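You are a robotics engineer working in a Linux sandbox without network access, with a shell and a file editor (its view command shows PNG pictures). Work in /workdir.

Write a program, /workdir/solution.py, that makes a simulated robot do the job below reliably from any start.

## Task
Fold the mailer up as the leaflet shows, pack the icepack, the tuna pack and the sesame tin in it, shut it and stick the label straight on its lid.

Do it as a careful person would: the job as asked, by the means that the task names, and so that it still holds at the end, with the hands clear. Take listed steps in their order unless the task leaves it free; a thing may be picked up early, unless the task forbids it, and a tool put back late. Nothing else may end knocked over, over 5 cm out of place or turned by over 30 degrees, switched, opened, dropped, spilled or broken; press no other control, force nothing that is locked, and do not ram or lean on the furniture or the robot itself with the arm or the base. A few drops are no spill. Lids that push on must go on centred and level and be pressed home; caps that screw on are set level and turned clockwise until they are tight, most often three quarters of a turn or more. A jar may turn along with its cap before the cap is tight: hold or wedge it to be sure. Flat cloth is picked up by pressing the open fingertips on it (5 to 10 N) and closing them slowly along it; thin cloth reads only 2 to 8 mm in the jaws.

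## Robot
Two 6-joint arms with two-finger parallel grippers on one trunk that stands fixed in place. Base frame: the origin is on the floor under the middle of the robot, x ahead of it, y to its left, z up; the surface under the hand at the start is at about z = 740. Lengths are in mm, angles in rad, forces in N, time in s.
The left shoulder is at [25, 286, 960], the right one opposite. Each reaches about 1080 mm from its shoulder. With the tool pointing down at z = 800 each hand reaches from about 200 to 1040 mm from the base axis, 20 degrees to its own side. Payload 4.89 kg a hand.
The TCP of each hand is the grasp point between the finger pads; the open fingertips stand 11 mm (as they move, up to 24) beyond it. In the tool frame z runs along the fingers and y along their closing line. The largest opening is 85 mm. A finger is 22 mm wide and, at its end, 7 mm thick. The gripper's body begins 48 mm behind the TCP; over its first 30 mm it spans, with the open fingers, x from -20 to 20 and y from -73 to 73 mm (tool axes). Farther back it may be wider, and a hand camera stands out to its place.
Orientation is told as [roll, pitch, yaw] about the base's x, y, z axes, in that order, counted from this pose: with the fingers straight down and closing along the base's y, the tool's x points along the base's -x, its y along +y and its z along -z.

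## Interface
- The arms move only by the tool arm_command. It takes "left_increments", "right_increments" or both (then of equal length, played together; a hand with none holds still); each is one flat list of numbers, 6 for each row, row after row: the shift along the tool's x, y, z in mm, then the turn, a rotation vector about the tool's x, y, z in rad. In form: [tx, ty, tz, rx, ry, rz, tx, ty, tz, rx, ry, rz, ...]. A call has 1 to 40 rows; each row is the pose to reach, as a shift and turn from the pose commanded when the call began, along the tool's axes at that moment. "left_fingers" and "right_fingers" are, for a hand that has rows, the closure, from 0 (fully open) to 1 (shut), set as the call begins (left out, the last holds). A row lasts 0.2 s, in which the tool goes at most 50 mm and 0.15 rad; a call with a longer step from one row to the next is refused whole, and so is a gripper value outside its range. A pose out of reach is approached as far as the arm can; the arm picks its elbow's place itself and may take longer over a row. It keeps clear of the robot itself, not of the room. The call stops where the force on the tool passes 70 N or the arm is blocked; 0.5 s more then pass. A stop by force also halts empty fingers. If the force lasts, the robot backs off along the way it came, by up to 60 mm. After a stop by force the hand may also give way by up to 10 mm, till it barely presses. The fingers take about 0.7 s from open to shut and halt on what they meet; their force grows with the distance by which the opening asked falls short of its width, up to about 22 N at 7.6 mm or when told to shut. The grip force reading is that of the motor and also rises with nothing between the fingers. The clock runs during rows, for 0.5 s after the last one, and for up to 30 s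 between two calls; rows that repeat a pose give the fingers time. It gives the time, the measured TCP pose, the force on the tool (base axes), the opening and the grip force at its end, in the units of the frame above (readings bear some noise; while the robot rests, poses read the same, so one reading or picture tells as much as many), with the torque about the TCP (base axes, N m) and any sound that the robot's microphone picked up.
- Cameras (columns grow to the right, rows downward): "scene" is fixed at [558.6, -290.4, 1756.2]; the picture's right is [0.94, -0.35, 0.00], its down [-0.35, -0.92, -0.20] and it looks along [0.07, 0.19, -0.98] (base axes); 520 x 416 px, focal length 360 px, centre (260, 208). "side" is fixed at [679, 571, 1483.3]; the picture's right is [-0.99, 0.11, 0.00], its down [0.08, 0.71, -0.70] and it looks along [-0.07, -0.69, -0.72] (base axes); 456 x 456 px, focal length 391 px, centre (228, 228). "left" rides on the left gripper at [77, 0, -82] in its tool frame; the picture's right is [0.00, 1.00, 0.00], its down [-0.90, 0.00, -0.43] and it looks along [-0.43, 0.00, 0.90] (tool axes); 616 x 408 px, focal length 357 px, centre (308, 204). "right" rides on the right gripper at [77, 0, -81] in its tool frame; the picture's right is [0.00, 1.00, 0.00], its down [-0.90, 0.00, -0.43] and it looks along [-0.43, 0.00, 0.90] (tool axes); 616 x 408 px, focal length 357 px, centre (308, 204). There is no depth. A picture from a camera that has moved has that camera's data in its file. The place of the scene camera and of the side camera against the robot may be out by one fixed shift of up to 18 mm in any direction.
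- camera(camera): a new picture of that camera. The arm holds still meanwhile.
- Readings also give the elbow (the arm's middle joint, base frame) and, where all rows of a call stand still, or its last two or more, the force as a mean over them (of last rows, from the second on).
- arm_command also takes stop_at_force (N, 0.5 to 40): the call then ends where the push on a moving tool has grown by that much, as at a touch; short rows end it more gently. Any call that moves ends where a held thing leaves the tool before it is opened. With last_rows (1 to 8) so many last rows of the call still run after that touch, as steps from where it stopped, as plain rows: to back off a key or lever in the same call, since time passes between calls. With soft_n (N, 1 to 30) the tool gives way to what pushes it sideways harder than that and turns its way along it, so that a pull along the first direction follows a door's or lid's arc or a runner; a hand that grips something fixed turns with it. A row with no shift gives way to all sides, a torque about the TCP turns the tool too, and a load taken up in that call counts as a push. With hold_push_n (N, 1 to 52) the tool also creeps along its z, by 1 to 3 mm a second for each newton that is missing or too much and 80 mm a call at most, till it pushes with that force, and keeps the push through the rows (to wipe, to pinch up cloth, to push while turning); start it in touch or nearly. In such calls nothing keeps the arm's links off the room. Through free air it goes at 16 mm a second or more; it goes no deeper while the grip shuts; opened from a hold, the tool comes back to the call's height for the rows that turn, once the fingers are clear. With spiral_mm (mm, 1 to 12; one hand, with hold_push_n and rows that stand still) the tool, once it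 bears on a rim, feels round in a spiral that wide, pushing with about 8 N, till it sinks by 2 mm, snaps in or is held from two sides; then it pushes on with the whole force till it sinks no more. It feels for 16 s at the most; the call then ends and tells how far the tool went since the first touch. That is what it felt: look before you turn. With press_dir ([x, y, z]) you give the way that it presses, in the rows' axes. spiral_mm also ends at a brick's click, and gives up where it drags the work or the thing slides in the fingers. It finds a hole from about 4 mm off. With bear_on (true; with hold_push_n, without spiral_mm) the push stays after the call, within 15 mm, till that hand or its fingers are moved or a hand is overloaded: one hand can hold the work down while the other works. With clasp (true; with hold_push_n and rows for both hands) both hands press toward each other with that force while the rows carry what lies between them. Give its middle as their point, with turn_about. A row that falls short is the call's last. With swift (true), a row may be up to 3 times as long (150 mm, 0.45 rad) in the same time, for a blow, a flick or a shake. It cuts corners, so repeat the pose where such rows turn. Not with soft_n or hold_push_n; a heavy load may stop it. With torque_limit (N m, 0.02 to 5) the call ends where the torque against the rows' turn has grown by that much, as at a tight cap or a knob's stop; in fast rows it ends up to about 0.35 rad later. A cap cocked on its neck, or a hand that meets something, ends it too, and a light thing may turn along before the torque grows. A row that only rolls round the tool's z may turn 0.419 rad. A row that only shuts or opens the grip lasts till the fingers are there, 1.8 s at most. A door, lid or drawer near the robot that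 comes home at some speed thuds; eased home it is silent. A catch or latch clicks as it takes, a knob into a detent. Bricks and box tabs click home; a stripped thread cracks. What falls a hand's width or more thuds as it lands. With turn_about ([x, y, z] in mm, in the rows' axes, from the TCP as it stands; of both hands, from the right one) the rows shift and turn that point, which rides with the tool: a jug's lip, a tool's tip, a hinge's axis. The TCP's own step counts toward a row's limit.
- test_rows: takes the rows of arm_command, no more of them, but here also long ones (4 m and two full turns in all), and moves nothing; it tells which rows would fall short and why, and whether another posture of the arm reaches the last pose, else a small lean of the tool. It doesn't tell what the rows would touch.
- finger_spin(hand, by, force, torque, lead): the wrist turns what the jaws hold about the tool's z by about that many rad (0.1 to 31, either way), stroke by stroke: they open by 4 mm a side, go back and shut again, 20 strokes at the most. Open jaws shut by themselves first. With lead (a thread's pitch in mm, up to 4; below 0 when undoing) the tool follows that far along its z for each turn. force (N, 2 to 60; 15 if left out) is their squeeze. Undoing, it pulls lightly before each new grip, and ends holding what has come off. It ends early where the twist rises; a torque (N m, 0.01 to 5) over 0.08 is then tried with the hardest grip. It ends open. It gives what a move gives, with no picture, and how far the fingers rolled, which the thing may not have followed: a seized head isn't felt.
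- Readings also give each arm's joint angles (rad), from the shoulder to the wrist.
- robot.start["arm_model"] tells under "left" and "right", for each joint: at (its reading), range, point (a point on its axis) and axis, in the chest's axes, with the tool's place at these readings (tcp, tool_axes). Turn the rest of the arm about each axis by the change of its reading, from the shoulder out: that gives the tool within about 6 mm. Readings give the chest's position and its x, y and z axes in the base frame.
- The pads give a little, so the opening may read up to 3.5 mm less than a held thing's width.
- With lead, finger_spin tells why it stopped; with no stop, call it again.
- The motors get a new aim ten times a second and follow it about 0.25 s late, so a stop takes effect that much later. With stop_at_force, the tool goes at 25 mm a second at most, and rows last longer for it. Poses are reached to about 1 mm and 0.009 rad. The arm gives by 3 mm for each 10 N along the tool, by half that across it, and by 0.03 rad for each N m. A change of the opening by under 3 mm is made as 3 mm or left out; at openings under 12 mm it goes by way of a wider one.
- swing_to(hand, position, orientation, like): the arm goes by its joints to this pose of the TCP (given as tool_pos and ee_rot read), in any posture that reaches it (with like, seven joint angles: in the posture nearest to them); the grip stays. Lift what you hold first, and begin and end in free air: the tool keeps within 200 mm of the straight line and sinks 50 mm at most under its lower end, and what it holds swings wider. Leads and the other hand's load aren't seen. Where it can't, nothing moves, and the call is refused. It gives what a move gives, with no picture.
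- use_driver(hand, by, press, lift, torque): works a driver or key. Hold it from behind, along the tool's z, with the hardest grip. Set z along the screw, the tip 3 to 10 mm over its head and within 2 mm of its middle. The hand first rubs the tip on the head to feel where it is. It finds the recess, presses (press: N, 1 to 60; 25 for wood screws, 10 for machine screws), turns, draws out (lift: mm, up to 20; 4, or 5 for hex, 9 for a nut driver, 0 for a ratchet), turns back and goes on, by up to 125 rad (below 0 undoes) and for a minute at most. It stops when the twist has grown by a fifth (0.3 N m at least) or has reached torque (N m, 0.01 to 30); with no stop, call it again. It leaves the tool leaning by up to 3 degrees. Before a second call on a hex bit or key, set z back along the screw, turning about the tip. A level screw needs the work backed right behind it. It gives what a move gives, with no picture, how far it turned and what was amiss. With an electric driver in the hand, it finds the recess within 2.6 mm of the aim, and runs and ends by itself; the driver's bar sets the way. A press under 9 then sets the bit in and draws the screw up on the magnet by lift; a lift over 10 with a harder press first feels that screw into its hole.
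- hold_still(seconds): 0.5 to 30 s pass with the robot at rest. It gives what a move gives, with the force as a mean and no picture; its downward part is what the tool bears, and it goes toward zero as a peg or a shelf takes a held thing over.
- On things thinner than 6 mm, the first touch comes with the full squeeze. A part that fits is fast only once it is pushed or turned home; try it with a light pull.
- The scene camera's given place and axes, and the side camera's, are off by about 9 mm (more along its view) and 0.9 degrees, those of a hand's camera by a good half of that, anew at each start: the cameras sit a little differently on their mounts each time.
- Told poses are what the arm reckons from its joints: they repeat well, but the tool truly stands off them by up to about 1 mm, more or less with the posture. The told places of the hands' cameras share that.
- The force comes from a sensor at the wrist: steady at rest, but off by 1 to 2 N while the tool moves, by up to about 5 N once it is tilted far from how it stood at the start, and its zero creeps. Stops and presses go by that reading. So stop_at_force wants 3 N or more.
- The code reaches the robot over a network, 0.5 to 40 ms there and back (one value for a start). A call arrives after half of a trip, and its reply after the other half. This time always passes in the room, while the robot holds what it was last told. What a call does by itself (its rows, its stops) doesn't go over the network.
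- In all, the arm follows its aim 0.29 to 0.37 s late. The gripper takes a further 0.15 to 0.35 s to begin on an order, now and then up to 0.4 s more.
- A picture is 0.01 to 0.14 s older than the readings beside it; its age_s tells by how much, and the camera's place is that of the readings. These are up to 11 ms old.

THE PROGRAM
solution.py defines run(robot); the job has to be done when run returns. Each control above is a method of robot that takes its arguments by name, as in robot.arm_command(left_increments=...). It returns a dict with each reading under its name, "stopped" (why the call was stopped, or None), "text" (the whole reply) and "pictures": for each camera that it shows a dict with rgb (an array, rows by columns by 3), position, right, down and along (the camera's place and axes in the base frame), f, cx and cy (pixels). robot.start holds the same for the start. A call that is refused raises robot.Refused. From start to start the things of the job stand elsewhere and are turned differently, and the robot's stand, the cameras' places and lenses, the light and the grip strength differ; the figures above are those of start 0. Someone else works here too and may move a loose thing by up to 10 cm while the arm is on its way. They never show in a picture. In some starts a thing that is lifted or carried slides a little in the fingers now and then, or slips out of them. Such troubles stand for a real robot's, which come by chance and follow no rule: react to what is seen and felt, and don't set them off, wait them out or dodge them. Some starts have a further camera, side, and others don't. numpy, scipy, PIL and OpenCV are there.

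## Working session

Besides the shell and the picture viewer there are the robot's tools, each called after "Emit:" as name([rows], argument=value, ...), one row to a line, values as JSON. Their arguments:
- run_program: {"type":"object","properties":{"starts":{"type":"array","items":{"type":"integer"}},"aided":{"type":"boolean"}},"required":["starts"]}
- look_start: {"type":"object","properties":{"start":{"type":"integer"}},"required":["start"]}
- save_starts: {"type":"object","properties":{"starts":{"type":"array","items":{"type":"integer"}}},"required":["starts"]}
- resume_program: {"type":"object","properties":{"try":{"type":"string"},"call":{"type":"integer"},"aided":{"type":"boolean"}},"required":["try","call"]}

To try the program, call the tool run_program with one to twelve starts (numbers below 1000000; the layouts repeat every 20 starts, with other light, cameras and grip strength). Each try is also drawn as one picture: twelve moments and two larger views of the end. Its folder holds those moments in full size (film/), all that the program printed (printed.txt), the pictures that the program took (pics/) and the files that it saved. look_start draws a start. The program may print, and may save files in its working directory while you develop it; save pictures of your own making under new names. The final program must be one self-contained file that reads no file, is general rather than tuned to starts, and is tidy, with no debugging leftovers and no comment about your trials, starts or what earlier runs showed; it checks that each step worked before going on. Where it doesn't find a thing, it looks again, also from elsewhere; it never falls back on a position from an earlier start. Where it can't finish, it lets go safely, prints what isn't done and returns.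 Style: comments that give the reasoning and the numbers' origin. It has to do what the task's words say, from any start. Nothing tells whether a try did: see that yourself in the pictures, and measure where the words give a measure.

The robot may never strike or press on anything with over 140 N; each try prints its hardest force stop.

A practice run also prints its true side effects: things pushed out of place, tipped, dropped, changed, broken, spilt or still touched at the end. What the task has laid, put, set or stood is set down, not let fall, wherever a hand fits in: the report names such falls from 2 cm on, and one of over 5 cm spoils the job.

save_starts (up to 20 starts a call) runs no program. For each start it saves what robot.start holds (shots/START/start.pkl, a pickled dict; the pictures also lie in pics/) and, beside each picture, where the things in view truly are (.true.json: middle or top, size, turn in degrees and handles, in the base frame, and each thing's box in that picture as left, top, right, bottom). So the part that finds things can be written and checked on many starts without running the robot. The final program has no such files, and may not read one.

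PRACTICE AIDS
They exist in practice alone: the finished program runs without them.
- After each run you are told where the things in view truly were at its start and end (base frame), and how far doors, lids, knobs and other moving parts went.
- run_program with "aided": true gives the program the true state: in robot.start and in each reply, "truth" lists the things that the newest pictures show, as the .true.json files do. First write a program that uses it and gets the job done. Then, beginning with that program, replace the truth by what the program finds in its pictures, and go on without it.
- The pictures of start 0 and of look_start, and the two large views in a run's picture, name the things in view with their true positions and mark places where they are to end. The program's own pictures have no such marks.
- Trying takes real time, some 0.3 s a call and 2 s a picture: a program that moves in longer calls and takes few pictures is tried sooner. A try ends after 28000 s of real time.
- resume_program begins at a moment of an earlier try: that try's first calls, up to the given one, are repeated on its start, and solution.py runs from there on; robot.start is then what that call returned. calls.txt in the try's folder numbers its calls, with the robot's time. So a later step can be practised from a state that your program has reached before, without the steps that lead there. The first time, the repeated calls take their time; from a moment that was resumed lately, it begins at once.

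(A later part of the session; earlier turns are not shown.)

View /tmp/a.png

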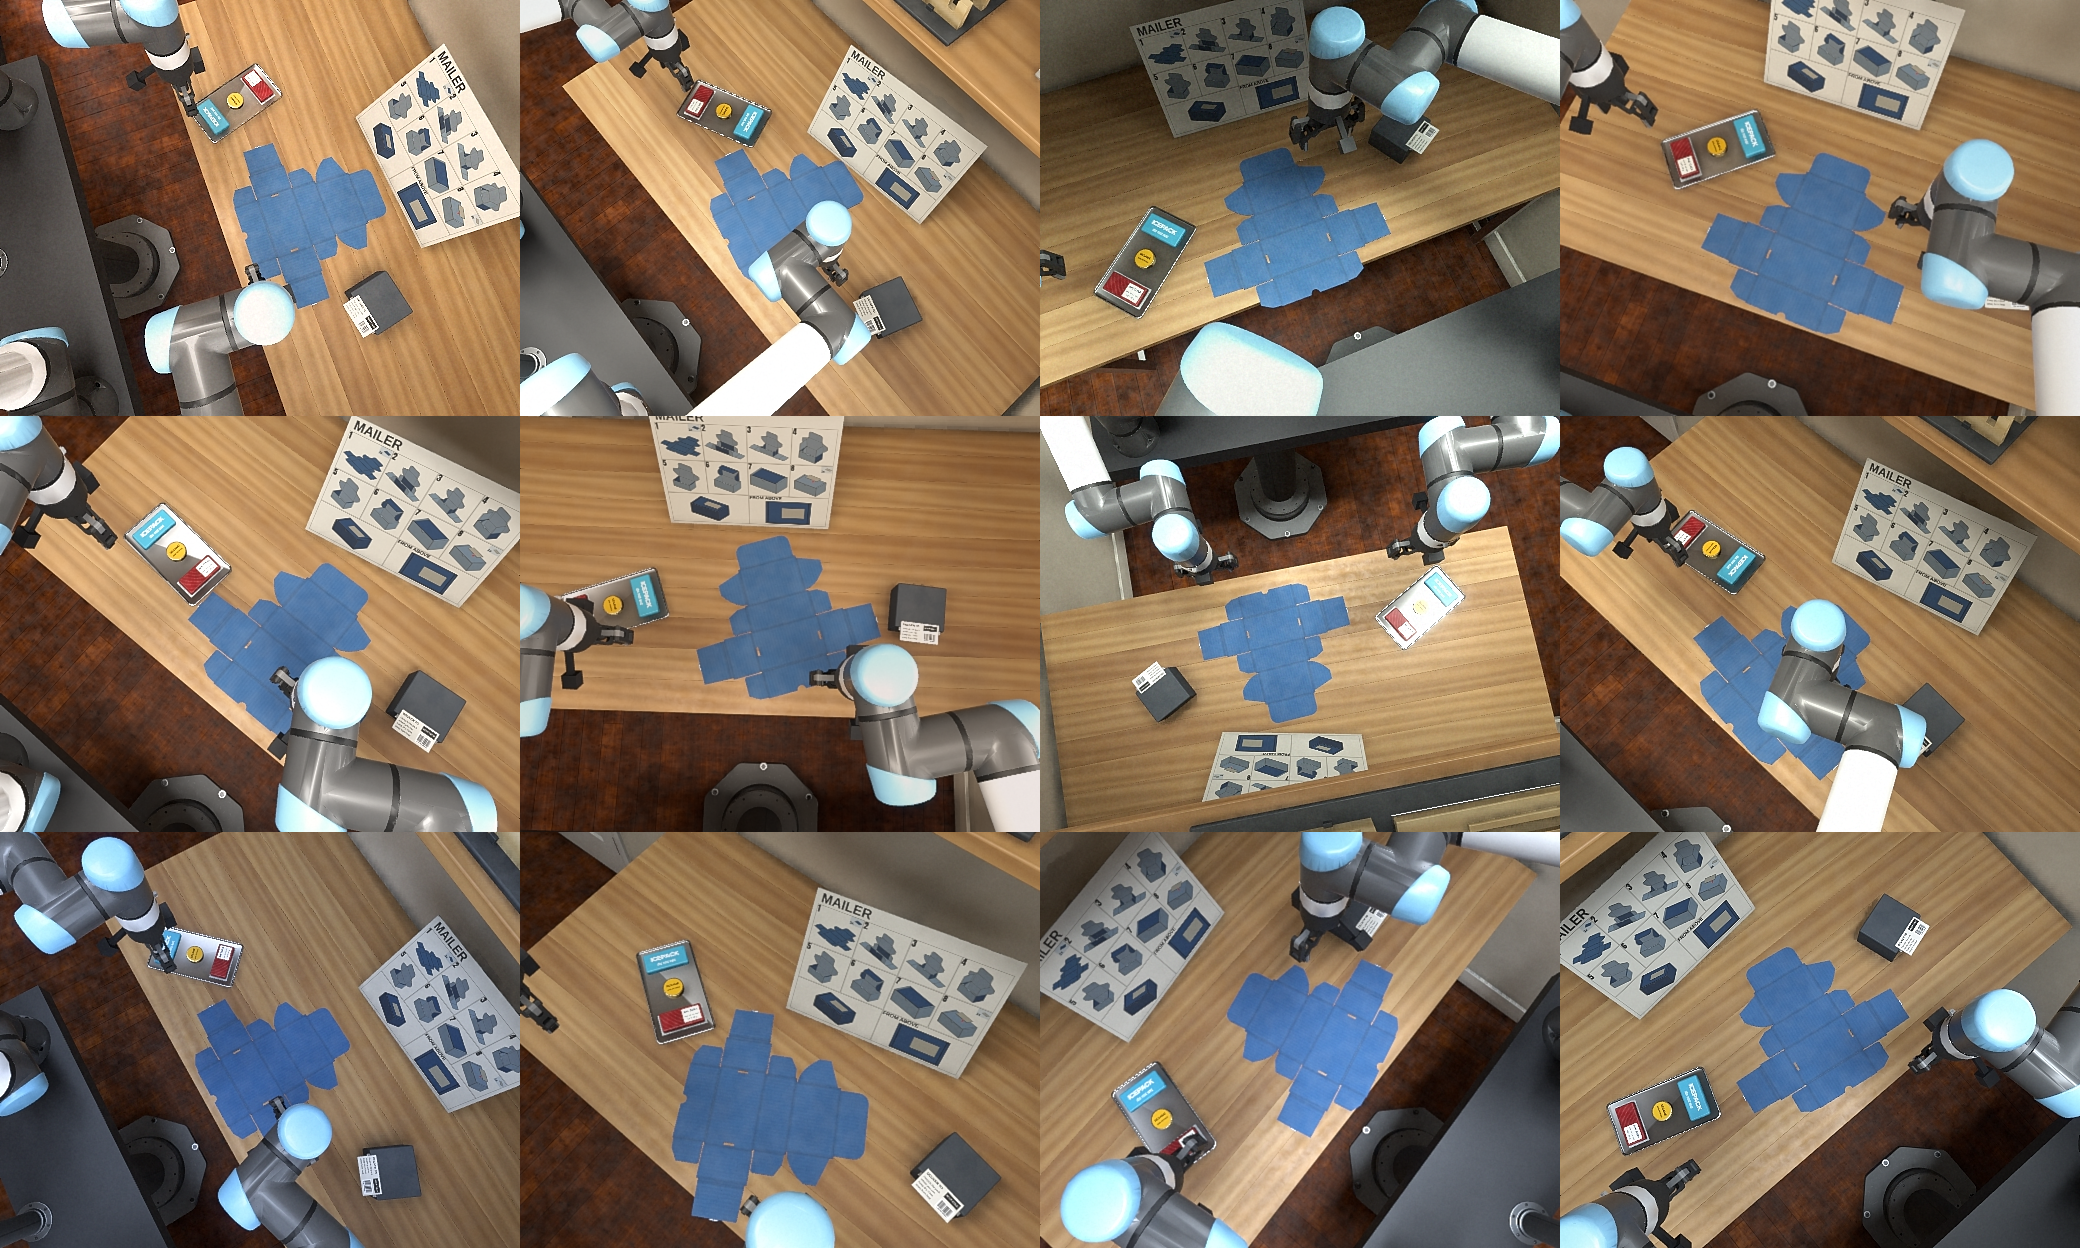

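```bash
cd /workdir; cat > /tmp/sum.py <<'E'
from PIL import Image
W=Image.new('RGB',(520*4,416*2))
for i in range(8):
    W.paste(Image.open(f'shots/{i+12}/pics/000_scene.png'),(520*(i%4),416*(i//4)))
W.save('/tmp/a.png')
import pickle
for s in range(20):
    d=pickle.load(open(f'shots/{s}/start.pkl','rb'))
    print(s,d['left_tool_pos'],d['right_tool_pos'],d['chest position'],{k:(v['rgb'].shape,round(v['f'])) for k,v in d['pictures'].items()}, d['pictures']['scene']['position'])
E
python3 /tmp/sum.py
```

```text
0 [538.4, 156.7, 1011.4] [545.4, -318.3, 994.9] [0.1, -0.0, 960.0] {'scene': ((416, 520, 3), 360), 'right': ((408, 616, 3), 357), 'left': ((408, 616, 3), 357), 'side': ((456, 456, 3), 391)} [ 558.6 -290.4 1756.2]
1 [624.5, 297.4, 1000.3] [583.2, -287.3, 994.3] [-0.0, 0.1, 960.1] {'scene': ((416, 520, 3), 504), 'right': ((408, 616, 3), 357), 'left': ((408, 616, 3), 357), 'side': ((456, 456, 3), 532)} [ 352.5 -444.5 2101.7]
2 [482.5, 643.7, 1007.3] [558.5, 44.1, 1029.0] [-0.0, -0.1, 959.8] {'scene': ((416, 520, 3), 424), 'right': ((408, 616, 3), 357), 'left': ((408, 616, 3), 357), 'side': ((456, 456, 3), 417)} [ 177.6  247.2 1760.4]
3 [655.6, 356.4, 1008.1] [621.2, -240.7, 999.8] [0.0, 0.1, 960.1] {'scene': ((416, 520, 3), 458), 'right': ((408, 616, 3), 357), 'left': ((408, 616, 3), 357), 'side': ((456, 456, 3), 463)} [ 353.7 -124.9 1792.2]
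4 [556.8, 474.0, 1086.2] [560.6, -3.8, 1047.7] [-0.0, -0.0, 960.1] {'scene': ((416, 520, 3), 460), 'right': ((408, 616, 3), 357), 'left': ((408, 616, 3), 357), 'side': ((456, 456, 3), 405)} [ 489.4   38.3 1811. ]
5 [596.1, 287.8, 1020.4] [530.8, -179.7, 1030.9] [0.1, 0.0, 960.1] {'scene': ((416, 520, 3), 428), 'right': ((408, 616, 3), 357), 'left': ((408, 616, 3), 357), 'side': ((456, 456, 3), 410)} [ 500.5  -33.4 1824.7]
6 [643.4, 262.7, 1057.0] [577.6, -223.7, 977.8] [-0.1, 0.1, 960.1] {'scene': ((416, 520, 3), 387), 'right': ((408, 616, 3), 357), 'left': ((408, 616, 3), 357), 'side': ((456, 456, 3), 412)} [ 855.4  -27.4 1930.7]
7 [577.2, 381.4, 978.5] [554.9, -79.1, 1056.2] [0.2, -0.2, 959.9] {'scene': ((416, 520, 3), 572), 'right': ((408, 616, 3), 357), 'left': ((408, 616, 3), 357), 'side': ((456, 456, 3), 442)} [ 312.8 -274.7 2083.6]
8 [496.1, 334.6, 1055.2] [546.2, -126.3, 978.1] [-0.1, 0.1, 959.8] {'scene': ((416, 520, 3), 402), 'right': ((408, 616, 3), 357), 'left': ((408, 616, 3), 357), 'side': ((456, 456, 3), 368)} [ 488.3  -98.1 1838.5]
9 [562.9, 439.7, 1061.0] [550.1, -108.0, 1054.5] [-0.1, 0.1, 959.9] {'scene': ((416, 520, 3), 494), 'right': ((408, 616, 3), 357), 'left': ((408, 616, 3), 357), 'side': ((456, 456, 3), 386)} [ 533.5 -102.2 1798.3]
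10 [536.4, 343.1, 1039.8] [619.0, -135.3, 1033.1] [-0.0, 0.0, 959.9] {'scene': ((416, 520, 3), 420), 'right': ((408, 616, 3), 357), 'left': ((408, 616, 3), 357), 'side': ((456, 456, 3), 424)} [ 430.1  159.4 1781.4]
11 [639.8, 326.6, 1082.9] [525.1, -196.0, 1040.5] [0.1, -0.1, 960.2] {'scene': ((416, 520, 3), 429), 'right': ((408, 616, 3), 357), 'left': ((408, 616, 3), 357), 'side': ((456, 456, 3), 432)} [ 588.9   34.6 1842.9]
12 [571.7, 449.9, 1027.3] [552.8, -95.2, 1016.1] [0.0, 0.2, 960.0] {'scene': ((416, 520, 3), 441), 'right': ((408, 616, 3), 357), 'left': ((408, 616, 3), 357), 'side': ((456, 456, 3), 442)} [ 464.6  -76.1 1835.6]
13 [722.5, 357.2, 985.2] [646.6, -154.7, 1033.5] [-0.1, 0.2, 960.0] {'scene': ((416, 520, 3), 375), 'right': ((408, 616, 3), 357), 'left': ((408, 616, 3), 357), 'side': ((456, 456, 3), 609)} [ 739.2   13.6 1805.9]
14 [588.9, 350.8, 1085.0] [650.6, -172.8, 1006.8] [-0.0, -0.1, 960.0] {'scene': ((416, 520, 3), 430), 'right': ((408, 616, 3), 357), 'left': ((408, 616, 3), 357), 'side': ((456, 456, 3), 626)} [ 424.5  177.6 1785.1]
15 [658.0, 351.2, 1012.0] [548.4, -115.1, 1073.3] [-0.1, 0.0, 960.1] {'scene': ((416, 520, 3), 399), 'right': ((408, 616, 3), 357), 'left': ((408, 616, 3), 357), 'side': ((456, 456, 3), 482)} [ 574.5   54.2 1816.3]
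16 [540.0, 152.5, 1058.7] [650.0, -330.6, 1000.4] [-0.0, -0.1, 959.9] {'scene': ((416, 520, 3), 319), 'right': ((408, 616, 3), 357), 'left': ((408, 616, 3), 357), 'side': ((456, 456, 3), 626)} [ 599.   175.2 1778.4]
17 [418.3, 479.0, 1002.9] [560.0, 34.0, 1002.1] [-0.0, -0.2, 960.0] {'scene': ((416, 520, 3), 572), 'right': ((408, 616, 3), 357), 'left': ((408, 616, 3), 357), 'side': ((456, 456, 3), 516)} [ 326.   -96.  2122.1]
18 [568.1, 310.7, 988.5] [539.9, -148.6, 1013.7] [0.0, 0.0, 959.9] {'scene': ((416, 520, 3), 572), 'right': ((408, 616, 3), 357), 'left': ((408, 616, 3), 357), 'side': ((456, 456, 3), 394)} [ 198.7 -183.6 2133.2]
19 [573.9, 313.3, 979.5] [546.2, -125.9, 1058.8] [-0.2, 0.0, 960.0] {'scene': ((416, 520, 3), 402), 'right': ((408, 616, 3), 357), 'left': ((408, 616, 3), 357), 'side': ((456, 456, 3), 501)} [ 418.4 -104.3 1753.8]
```

View /tmp/a.png

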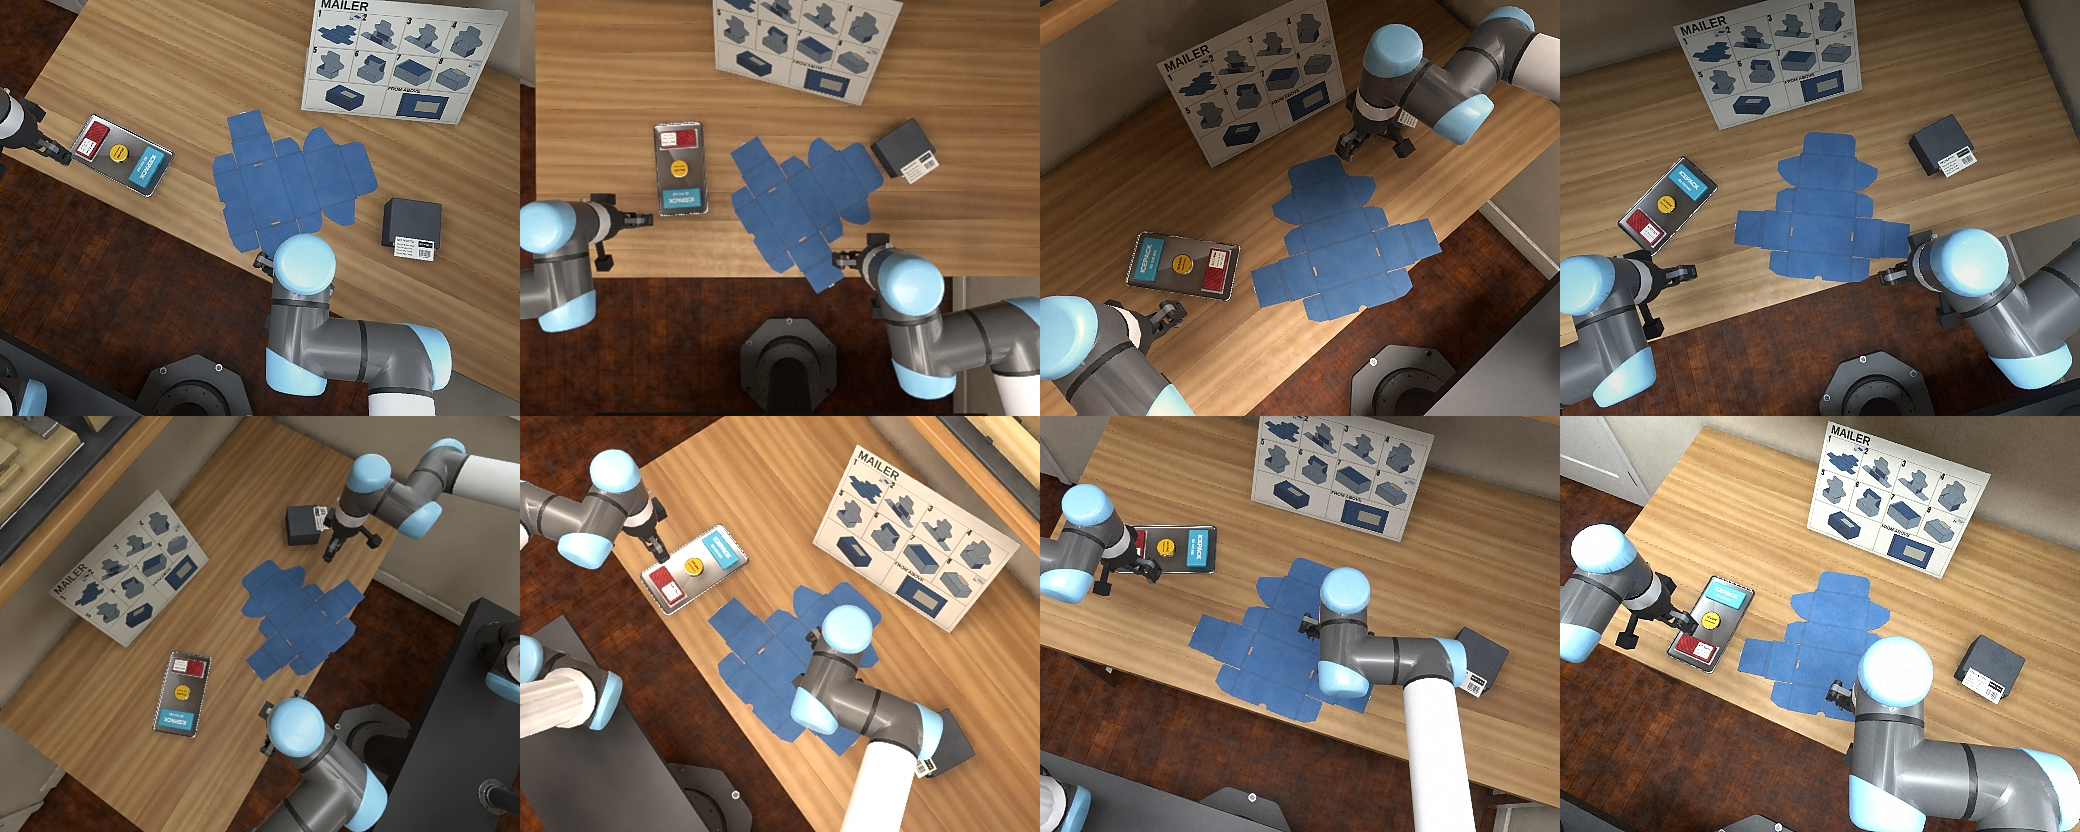

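```bash
mkdir -p /workdir/dev; cd /workdir; cat > dev/lib0.py <<'E'
import numpy as np, cv2, pickle, time
from scipy.spatial.transform import Rotation as Rot, Slerp
R0 = np.diag([-1.0, 1.0, -1.0])
def rpy2R(e): return Rot.from_euler('xyz', e).as_matrix() @ R0
def R2rpy(R): return Rot.from_matrix(R @ R0).as_euler('xyz')
def rz(a): return Rot.from_euler('z', a).as_matrix()
def ry(a): return Rot.from_euler('y', a).as_matrix()
def rx(a): return Rot.from_euler('x', a).as_matrix()
rad = np.radians
def V(*a): return np.array(a, float)

class Bot:
    def __init__(s, robot):
        s.r = robot; s.last = robot.start
        s.cmd = {h: s.meas(h) for h in ('left', 'right')}
    def meas(s, h):
        return np.array(s.last[h + '_tool_pos'], float), rpy2R(s.last[h + '_ee_rot'])
    def move(s, goals, step=40, astep=0.13, fingers=None, hold=0, **kw):
        # goals: {hand: [(p,R),...]}
        n = None; paths = {}
        K = len(next(iter(goals.values())))
        cur = {h: s.cmd[h] for h in goals}
        for h in goals: paths[h] = []
        for k in range(K):
            n = 1
            for h in goals:
                p, R = goals[h][k]; p0, Ra = cur[h]
                n = max(n, int(np.ceil(np.linalg.norm(p - p0) / step)), int(np.ceil(Rot.from_matrix(Ra.T @ R).magnitude() / astep)))
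            for h in goals:
                p, R = goals[h][k]; p0, Ra = cur[h]
                rv = Rot.from_matrix(Ra.T @ R).as_rotvec()
                for i in range(1, n + 1):
                    paths[h].append((p0 + (p - p0) * i / n, Ra @ Rot.from_rotvec(rv * i / n).as_matrix()))
                cur[h] = (np.array(p, float), R)
        for h in goals: paths[h] += [paths[h][-1]] * hold
        N = len(next(iter(paths.values())))
        for a in range(0, N, 40):
            args = dict(kw)
            for h in goals:
                p0, Ra = s.cmd[h]; rows = []
                for p, R in paths[h][a:a + 40]:
                    rows += list(Ra.T @ (p - p0)) + list(Rot.from_matrix(Ra.T @ R).as_rotvec())
                args[h + '_increments'] = [float(v) for v in rows]
                if fingers and h in fingers: args[h + '_fingers'] = float(fingers[h])
            s.last = s.r.arm_command(**args)
            if s.last['stopped']:
                for h in goals: s.cmd[h] = s.meas(h)
                break
            for h in goals: s.cmd[h] = paths[h][a:a + 40][-1]
        return s.last
    def pic(s, cam):
        r = s.r.camera(camera=cam)
        return r
E
cat > dev/e1.py <<'E'
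def run(robot):
    b = Bot(robot)
    out = []
    def snap(c):
        r = b.pic(c); out.append(r); print(r['text'][:300]); 
    t=time.time()
    r = b.move({'left': [(V(560, 400, 1050), R0)], 'right': [(V(620, -150, 1000), R0)]}); print(r['text'], r.keys(), time.time()-t)
    snap('right')
    r = b.move({'right': [(V(880, -150, 1000), ry(rad(-30)) @ R0)]}); print(r['text'])
    snap('right')
    r = b.move({'right': [(V(950, -60, 960), ry(rad(-30)) @ R0)]}); snap('right')
    r = b.move({'right': [(V(950, -230, 960), ry(rad(-30)) @ R0)]}); snap('right')
    Rd = ry(rad(25.5)) @ R0
    for p in [(640,-150,1000),(600,-80,860),(600,-230,860),(800,-80,860),(800,-230,860),(640,-330,860),(700,-445,920)]:
        r = b.move({'right': [(V(*p), Rd)]}); snap('right')
    r = b.move({'right': [(V(600,-445,900), R0)]}); snap('right')
    r = b.move({'right': [(V(640,-445,830), ry(rad(-55))@R0)]}); snap('right')
    print(r['text'])
    r = b.move({'right': [(V(600,-445,950), R0)]},fingers={'right':1}); snap('right')
    snap('scene'); snap('side')
    pickle.dump(out, open('out.pkl', 'wb'))
E
cat dev/lib0.py dev/e1.py > solution.py
```

```text
(no output)
```

Emit:
run_program(starts=[0], aided=true)

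```text
start 0: the program ran to its end; ended at 27 s after 30 calls; force stops 0; side effects: none; picture: runs/003_start0/film.png
truly, at the start (base frame, mm): mailer middle [672.0, -151.0, 741.0], turned -91.0 degrees; icepack middle [584.0, 214.0, 752.0], turned 107.0 degrees; mailer inside top [676.0, -151.0, 743.0], turned -91.0 degrees; tuna pack middle [743.0, 262.0, 752.0], turned 107.0 degrees; sesame tin middle [664.0, 238.0, 752.0], turned 107.0 degrees; label middle [756.0, -445.0, 815.0], turned -79.0 degrees; mailer right front ear middle [585.0, -257.0, 741.0], turned to -0.0 degrees (shut 90.0, open 0.0); mailer right wall top middle [669.0, -313.0, 741.0], turned to -0.0 degrees (shut 90.0, open 0.0); mailer right inner wall middle [668.0, -350.0, 741.0], turned to -0.0 degrees (shut 90.0, open 0.0); mailer right outer wall middle [669.0, -275.0, 741.0], turned to -0.0 degrees (shut 90.0, open 0.0); mailer front wall middle [586.0, -149.0, 741.0], turned to 0.0 degrees (shut 90.0, open 0.0); goods tray middle [664.0, 238.0, 744.0], turned 107.0 degrees; mailer left inner wall middle [677.0, 48.0, 741.0], turned to -0.0 degrees (shut 90.0, open 0.0); mailer right back ear middle [755.0, -261.0, 741.0], turned to 0.0 degrees (shut 90.0, open 0.0); mailer left wall top middle [676.0, 11.0, 741.0], turned to -0.0 degrees (shut 90.0, open 0.0); mailer left front ear middle [590.0, -42.0, 741.0], turned to -0.0 degrees (shut 90.0, open 0.0)
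truly, at the end (base frame, mm): mailer middle [672.0, -151.0, 741.0], turned -91.0 degrees; icepack middle [584.0, 214.0, 752.0], turned 107.0 degrees; mailer inside top [676.0, -151.0, 743.0], turned -91.0 degrees; tuna pack middle [743.0, 262.0, 752.0], turned 107.0 degrees; sesame tin middle [664.0, 238.0, 752.0], turned 107.0 degrees; label middle [756.0, -445.0, 815.0], turned -79.0 degrees; mailer right inner wall middle [668.0, -350.0, 741.0], turned to -0.0 degrees (shut 90.0, open 0.0); mailer right wall top middle [669.0, -313.0, 741.0], turned to -0.0 degrees (shut 90.0, open 0.0); mailer right outer wall middle [669.0, -275.0, 741.0], turned to -0.0 degrees (shut 90.0, open 0.0); mailer right front ear middle [585.0, -257.0, 741.0], turned to -0.0 degrees (shut 90.0, open 0.0); label feeder middle [815.0, -434.0, 777.0], turned -79.0 degrees; mailer right back ear middle [755.0, -261.0, 741.0], turned to 0.0 degrees (shut 90.0, open 0.0); goods tray middle [664.0, 238.0, 744.0], turned 107.0 degrees; mailer front wall middle [586.0, -149.0, 741.0], turned to 0.0 degrees (shut 90.0, open 0.0); mailer right lid wing middle [841.0, -258.0, 741.0], turned to 0.0 degrees (shut 90.0, open 0.0); mailer back wall middle [759.0, -153.0, 741.0], turned to -0.0 degrees (shut 90.0, open 0.0)
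truly, parts that move: mailer right front ear turns from 90 (shut) to 0 (open) degrees: -0 at the start, -0 to -0 on the way, -0 at the end; mailer right wall top turns from 90 (shut) to 0 (open) degrees: -0 at the start, -0 to -0 on the way, -0 at the end; mailer right inner wall turns from 90 (shut) to 0 (open) degrees: -0 at the start, -0 to -0 on the way, -0 at the end; mailer right outer wall turns from 90 (shut) to 0 (open) degrees: -0 at the start, -0 to -0 on the way, -0 at the end; mailer front wall turns from 90 (shut) to 0 (open) degrees: 0 at the start, 0 to 0 on the way, 0 at the end; mailer left inner wall turns from 90 (shut) to 0 (open) degrees: -0 at the start, -0 to -0 on the way, -0 at the end; mailer right back ear turns from 90 (shut) to 0 (open) degrees: 0 at the start, 0 to 0 on the way, 0 at the end; mailer left wall top turns from 90 (shut) to 0 (open) degrees: -0 at the start, -0 to -0 on the way, -0 at the end
orce: 0.0
right_joint angles: [0.234, 0.321, 0.0, 1.564, 1.885, 1.573, 0.236]
right_elbow: [189.1, -381.9, 1362.8]
left joints allow a turn about the tool's z of: [2.793, -3.142]
right joints allow a turn about the tool's z of: [2.793, -3.142]
chest position: [0.0, -0.0, 960.0]
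chest axes: [[1.0, 0.0002, 0.0001], [-0.0002, 1.0, 0.0], [-0.0001, 0.0, 1.0]] dict_keys(['stopped', 'text', 'clock', 'left_tool_pos', 'left_ee_rot', 'left_contact_force', 'left_moment', 'left_finger_gap', 'left_gripper_force', 'left_joint angles', 'left_elbow', 'right_tool_pos', 'right_ee_rot', 'right_contact_force', 'right_moment', 'right_finger_gap', 'right_gripper_force', 'right_joint angles', 'right_elbow', "left joints allow a turn about the tool's z of", "right joints allow a turn about the tool's z of", 'chest position', 'chest axes', 'truth', 'pictures']) 1.4841856956481934
taken
clock: 4.2
left_tool_pos: [559.9, 400.0, 1050.0]
left_ee_rot: [0.0, -0.002, 0.0]
left_contact_force: [0.0, -0.2, 0.1]
left_moment: [0.02, 0.02, 0.01]
left_finger_gap: 85.1
left_gripper_force: 0.0
left_joint angles: [-0.23, 0.002, 0.0, 1.808, 1.812, 1.571, -0.232]
left_elbow: [62.9, 413.0, 1385.0]
right_tool_pos: [879.8, -149.6, 1000.1]
right_ee_rot: [0.004, -0.516, -0.002]
right_contact_force: [0.3, 1.5, -0.4]
right_moment: [-0.17, 0.01, -0.11]
right_finger_gap: 85.1
right_gripper_force: 0.0
right_joint angles: [0.188, 0.712, 0.0, 1.169, 2.393, 1.662, 0.166]
right_elbow: [331.9, -361.1, 1282.0]
right joints allow a turn about the tool's z of: [2.793, -3.142]
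chest position: [0.1, -0.0, 960.0]
chest axes: [[1.0, 0.0, 0.0], [0.0, 1.0, 0.0], [0.0, 0.0, 1.0]]
taken
taken
taken
taken
taken
taken
taken
taken
taken
taken
taken
taken
clock: 24.2
left_tool_pos: [559.9, 400.5, 1049.9]
left_ee_rot: [0.0, -0.002, 0.0]
left_contact_force: [0.0, 0.1, 0.1]
left_moment: [-0.03, 0.02, 0.01]
left_finger_gap: 85.1
left_gripper_force: 0.0
left_joint angles: [-0.232, 0.002, 0.0, 1.808, 1.812, 1.571, -0.232]
left_elbow: [62.0, 413.1, 1385.0]
right_tool_pos: [633.8, -448.5, 828.9]
right_ee_rot: [0.003, -0.962, 0.0]
right_contact_force: [2.1, 2.7, 0.4]
right_moment: [-0.21, 0.25, -0.32]
right_finger_gap: 85.1
right_gripper_force: 0.1
right_joint angles: [-0.442, 0.719, 0.0, 2.395, 4.026, 1.21, -0.264]
right_elbow: [316.1, -532.9, 1279.8]
right joints allow a turn about the tool's z of: [3.316, -2.793]
chest position: [0.1, 0.1, 960.0]
chest axes: [[1.0, 0.0, 0.0], [0.0, 1.0, -0.0001], [0.0, 0.0001, 1.0]]
taken
taken
taken
```

```bash
cd /workdir; ls -R runs/003_start0 | head -80; cat runs/003_start0/calls.txt | cut -c1-200; head -30 runs/003_start0/printed.txt
```

```text
runs/003_start0:
calls.txt
film
film.png
out.pkl
pics
printed.txt
solution.py

runs/003_start0/film:
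00_0s.png
01_6s.png
02_6s.png
03_12s.png
04_12s.png
05_17s.png
06_17s.png
07_24s.png
08_24s.png
09_27s.png
10_27s.png
11_27s.png

runs/003_start0/pics:
000_left.json
000_left.png
000_right.json
000_right.png
000_scene.json
000_scene.png
000_side.json
000_side.png
002_right.json
002_right.png
004_right.json
004_right.png
007_right.json
007_right.png
009_right.json
009_right.png
011_right.json
011_right.png
014_right.json
014_right.png
016_right.json
016_right.png
018_right.json
018_right.png
021_right.json
021_right.png
023_right.json
023_right.png
025_right.json
025_right.png
027_right.json
027_right.png
030_right.json
030_right.png
032_right.json
032_right.png
033_scene.json
033_scene.png
034_side.json
034_side.png
1 2.1 s arm_command
2 2.1 s camera
3 4.2 s arm_command
4 4.2 s camera
5 5.7 s arm_command
6 5.7 s camera
7 7.4 s arm_command
8 7.4 s camera
9 10.1 s arm_command
10 10.1 s camera
11 11.7 s arm_command
12 11.8 s camera
13 13.4 s arm_command
14 13.4 s camera
15 15.7 s arm_command
16 15.7 s camera
17 17.2 s arm_command
18 17.2 s camera
19 18.9 s arm_command
20 18.9 s camera
21 20.4 s arm_command
22 20.4 s camera
23 21.9 s arm_command
24 21.9 s camera
25 24.2 s arm_command
26 24.2 s camera
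27 26.6 s arm_command
28 26.6 s camera
29 26.7 s camera
30 26.7 s camera
clock: 2.1
left_tool_pos: [559.9, 400.4, 1050.1]
left_ee_rot: [-0.004, -0.002, 0.0]
left_contact_force: [-0.3, -0.4, -0.1]
left_moment: [0.06, -0.03, 0.0]
left_finger_gap: 85.1
left_gripper_force: 0.0
left_joint angles: [-0.234, 0.002, 0.0, 1.808, 1.812, 1.567, -0.234]
left_elbow: [62.9, 413.0, 1385.0]
right_tool_pos: [619.2, -149.6, 999.6]
right_ee_rot: [-0.003, 0.0, -0.002]
right_contact_force: [-0.7, -0.3, -0.2]
right_moment: [0.05, -0.11, 0.0]
right_finger_gap: 85.1
right_gripper_force: 0.0
right_joint angles: [0.234, 0.321, 0.0, 1.564, 1.885, 1.573, 0.236]
right_elbow: [189.1, -381.9, 1362.8]
left joints allow a turn about the tool's z of: [2.793, -3.142]
right joints allow a turn about the tool's z of: [2.793, -3.142]
chest position: [0.0, -0.0, 960.0]
chest axes: [[1.0, 0.0002, 0.0001], [-0.0002, 1.0, 0.0], [-0.0001, 0.0, 1.0]] dict_keys(['stopped', 'text', 'clock', 'left_tool_pos', 'left_ee_rot', 'left_contact_force', 'left_moment', 'left_finger_gap', 'left_gripper_force', 'left_joint angles', 'left_elbow', 'right_tool_pos', 'right_ee_rot', 'right_contact_force', 'right_moment', 'right_finger_gap', 'right_gripper_force', 'right_joint angles', 'right_elbow', "left joints allow a turn about the tool's z of", "right joints allow a turn about the tool's z of", 'chest position', 'chest axes', 'truth', 'pictures']) 1.4841856956481934
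taken
clock: 4.2
left_tool_pos: [559.9, 400.0, 1050.0]
left_ee_rot: [0.0, -0.002, 0.0]
left_contact_force: [0.0, -0.2, 0.1]
left_moment: [0.02, 0.02, 0.01]
left_finger_gap: 85.1
left_gripper_force: 0.0
left_joint angles: [-0.23, 0.002, 0.0, 1.808, 1.812, 1.571, -0.232]
```

View /workdir/runs/003_start0/film.png

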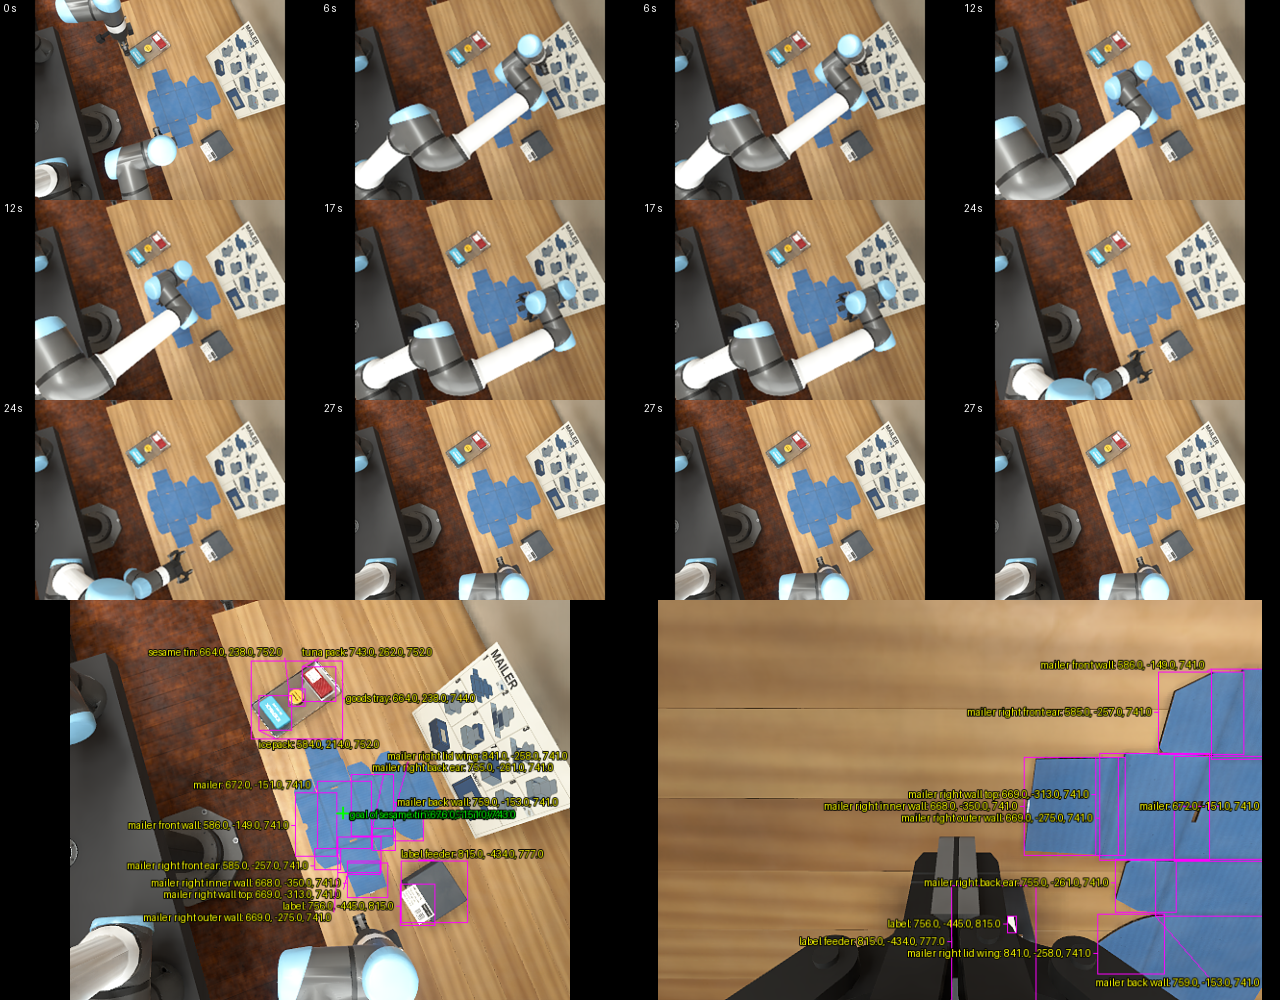

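```bash
cd /workdir; cat > dev/mont.py <<'E'
import sys
from PIL import Image, ImageDraw
# mont.py out cols scale rot files...
out,cols,sc,rot=sys.argv[1],int(sys.argv[2]),float(sys.argv[3]),int(sys.argv[4]); fs=sys.argv[5:]
ims=[Image.open(f).convert('RGB').rotate(rot) for f in fs]
ims=[i.resize((int(i.width*sc),int(i.height*sc)),Image.LANCZOS) for i in ims]
w=max(i.width for i in ims);h=max(i.height for i in ims)
W=Image.new('RGB',(w*cols,h*((len(ims)+cols-1)//cols)))
for k,i in enumerate(ims):
    ImageDraw.Draw(i).text((3,3),fs[k].split('/')[-1],fill=(255,255,0))
    W.paste(i,(w*(k%cols),h*(k//cols)))
W.save(out)
E
P=runs/003_start0/pics; python3 dev/mont.py /tmp/a.png 1 2.5 180 $P/007_right.png $P/009_right.png;  python3 dev/mont.py /tmp/b.png 3 1.1 180 $P/0{04,11,14,16,18,21,23,25,27,30,32}_right.png
```

```text
(no output)
```

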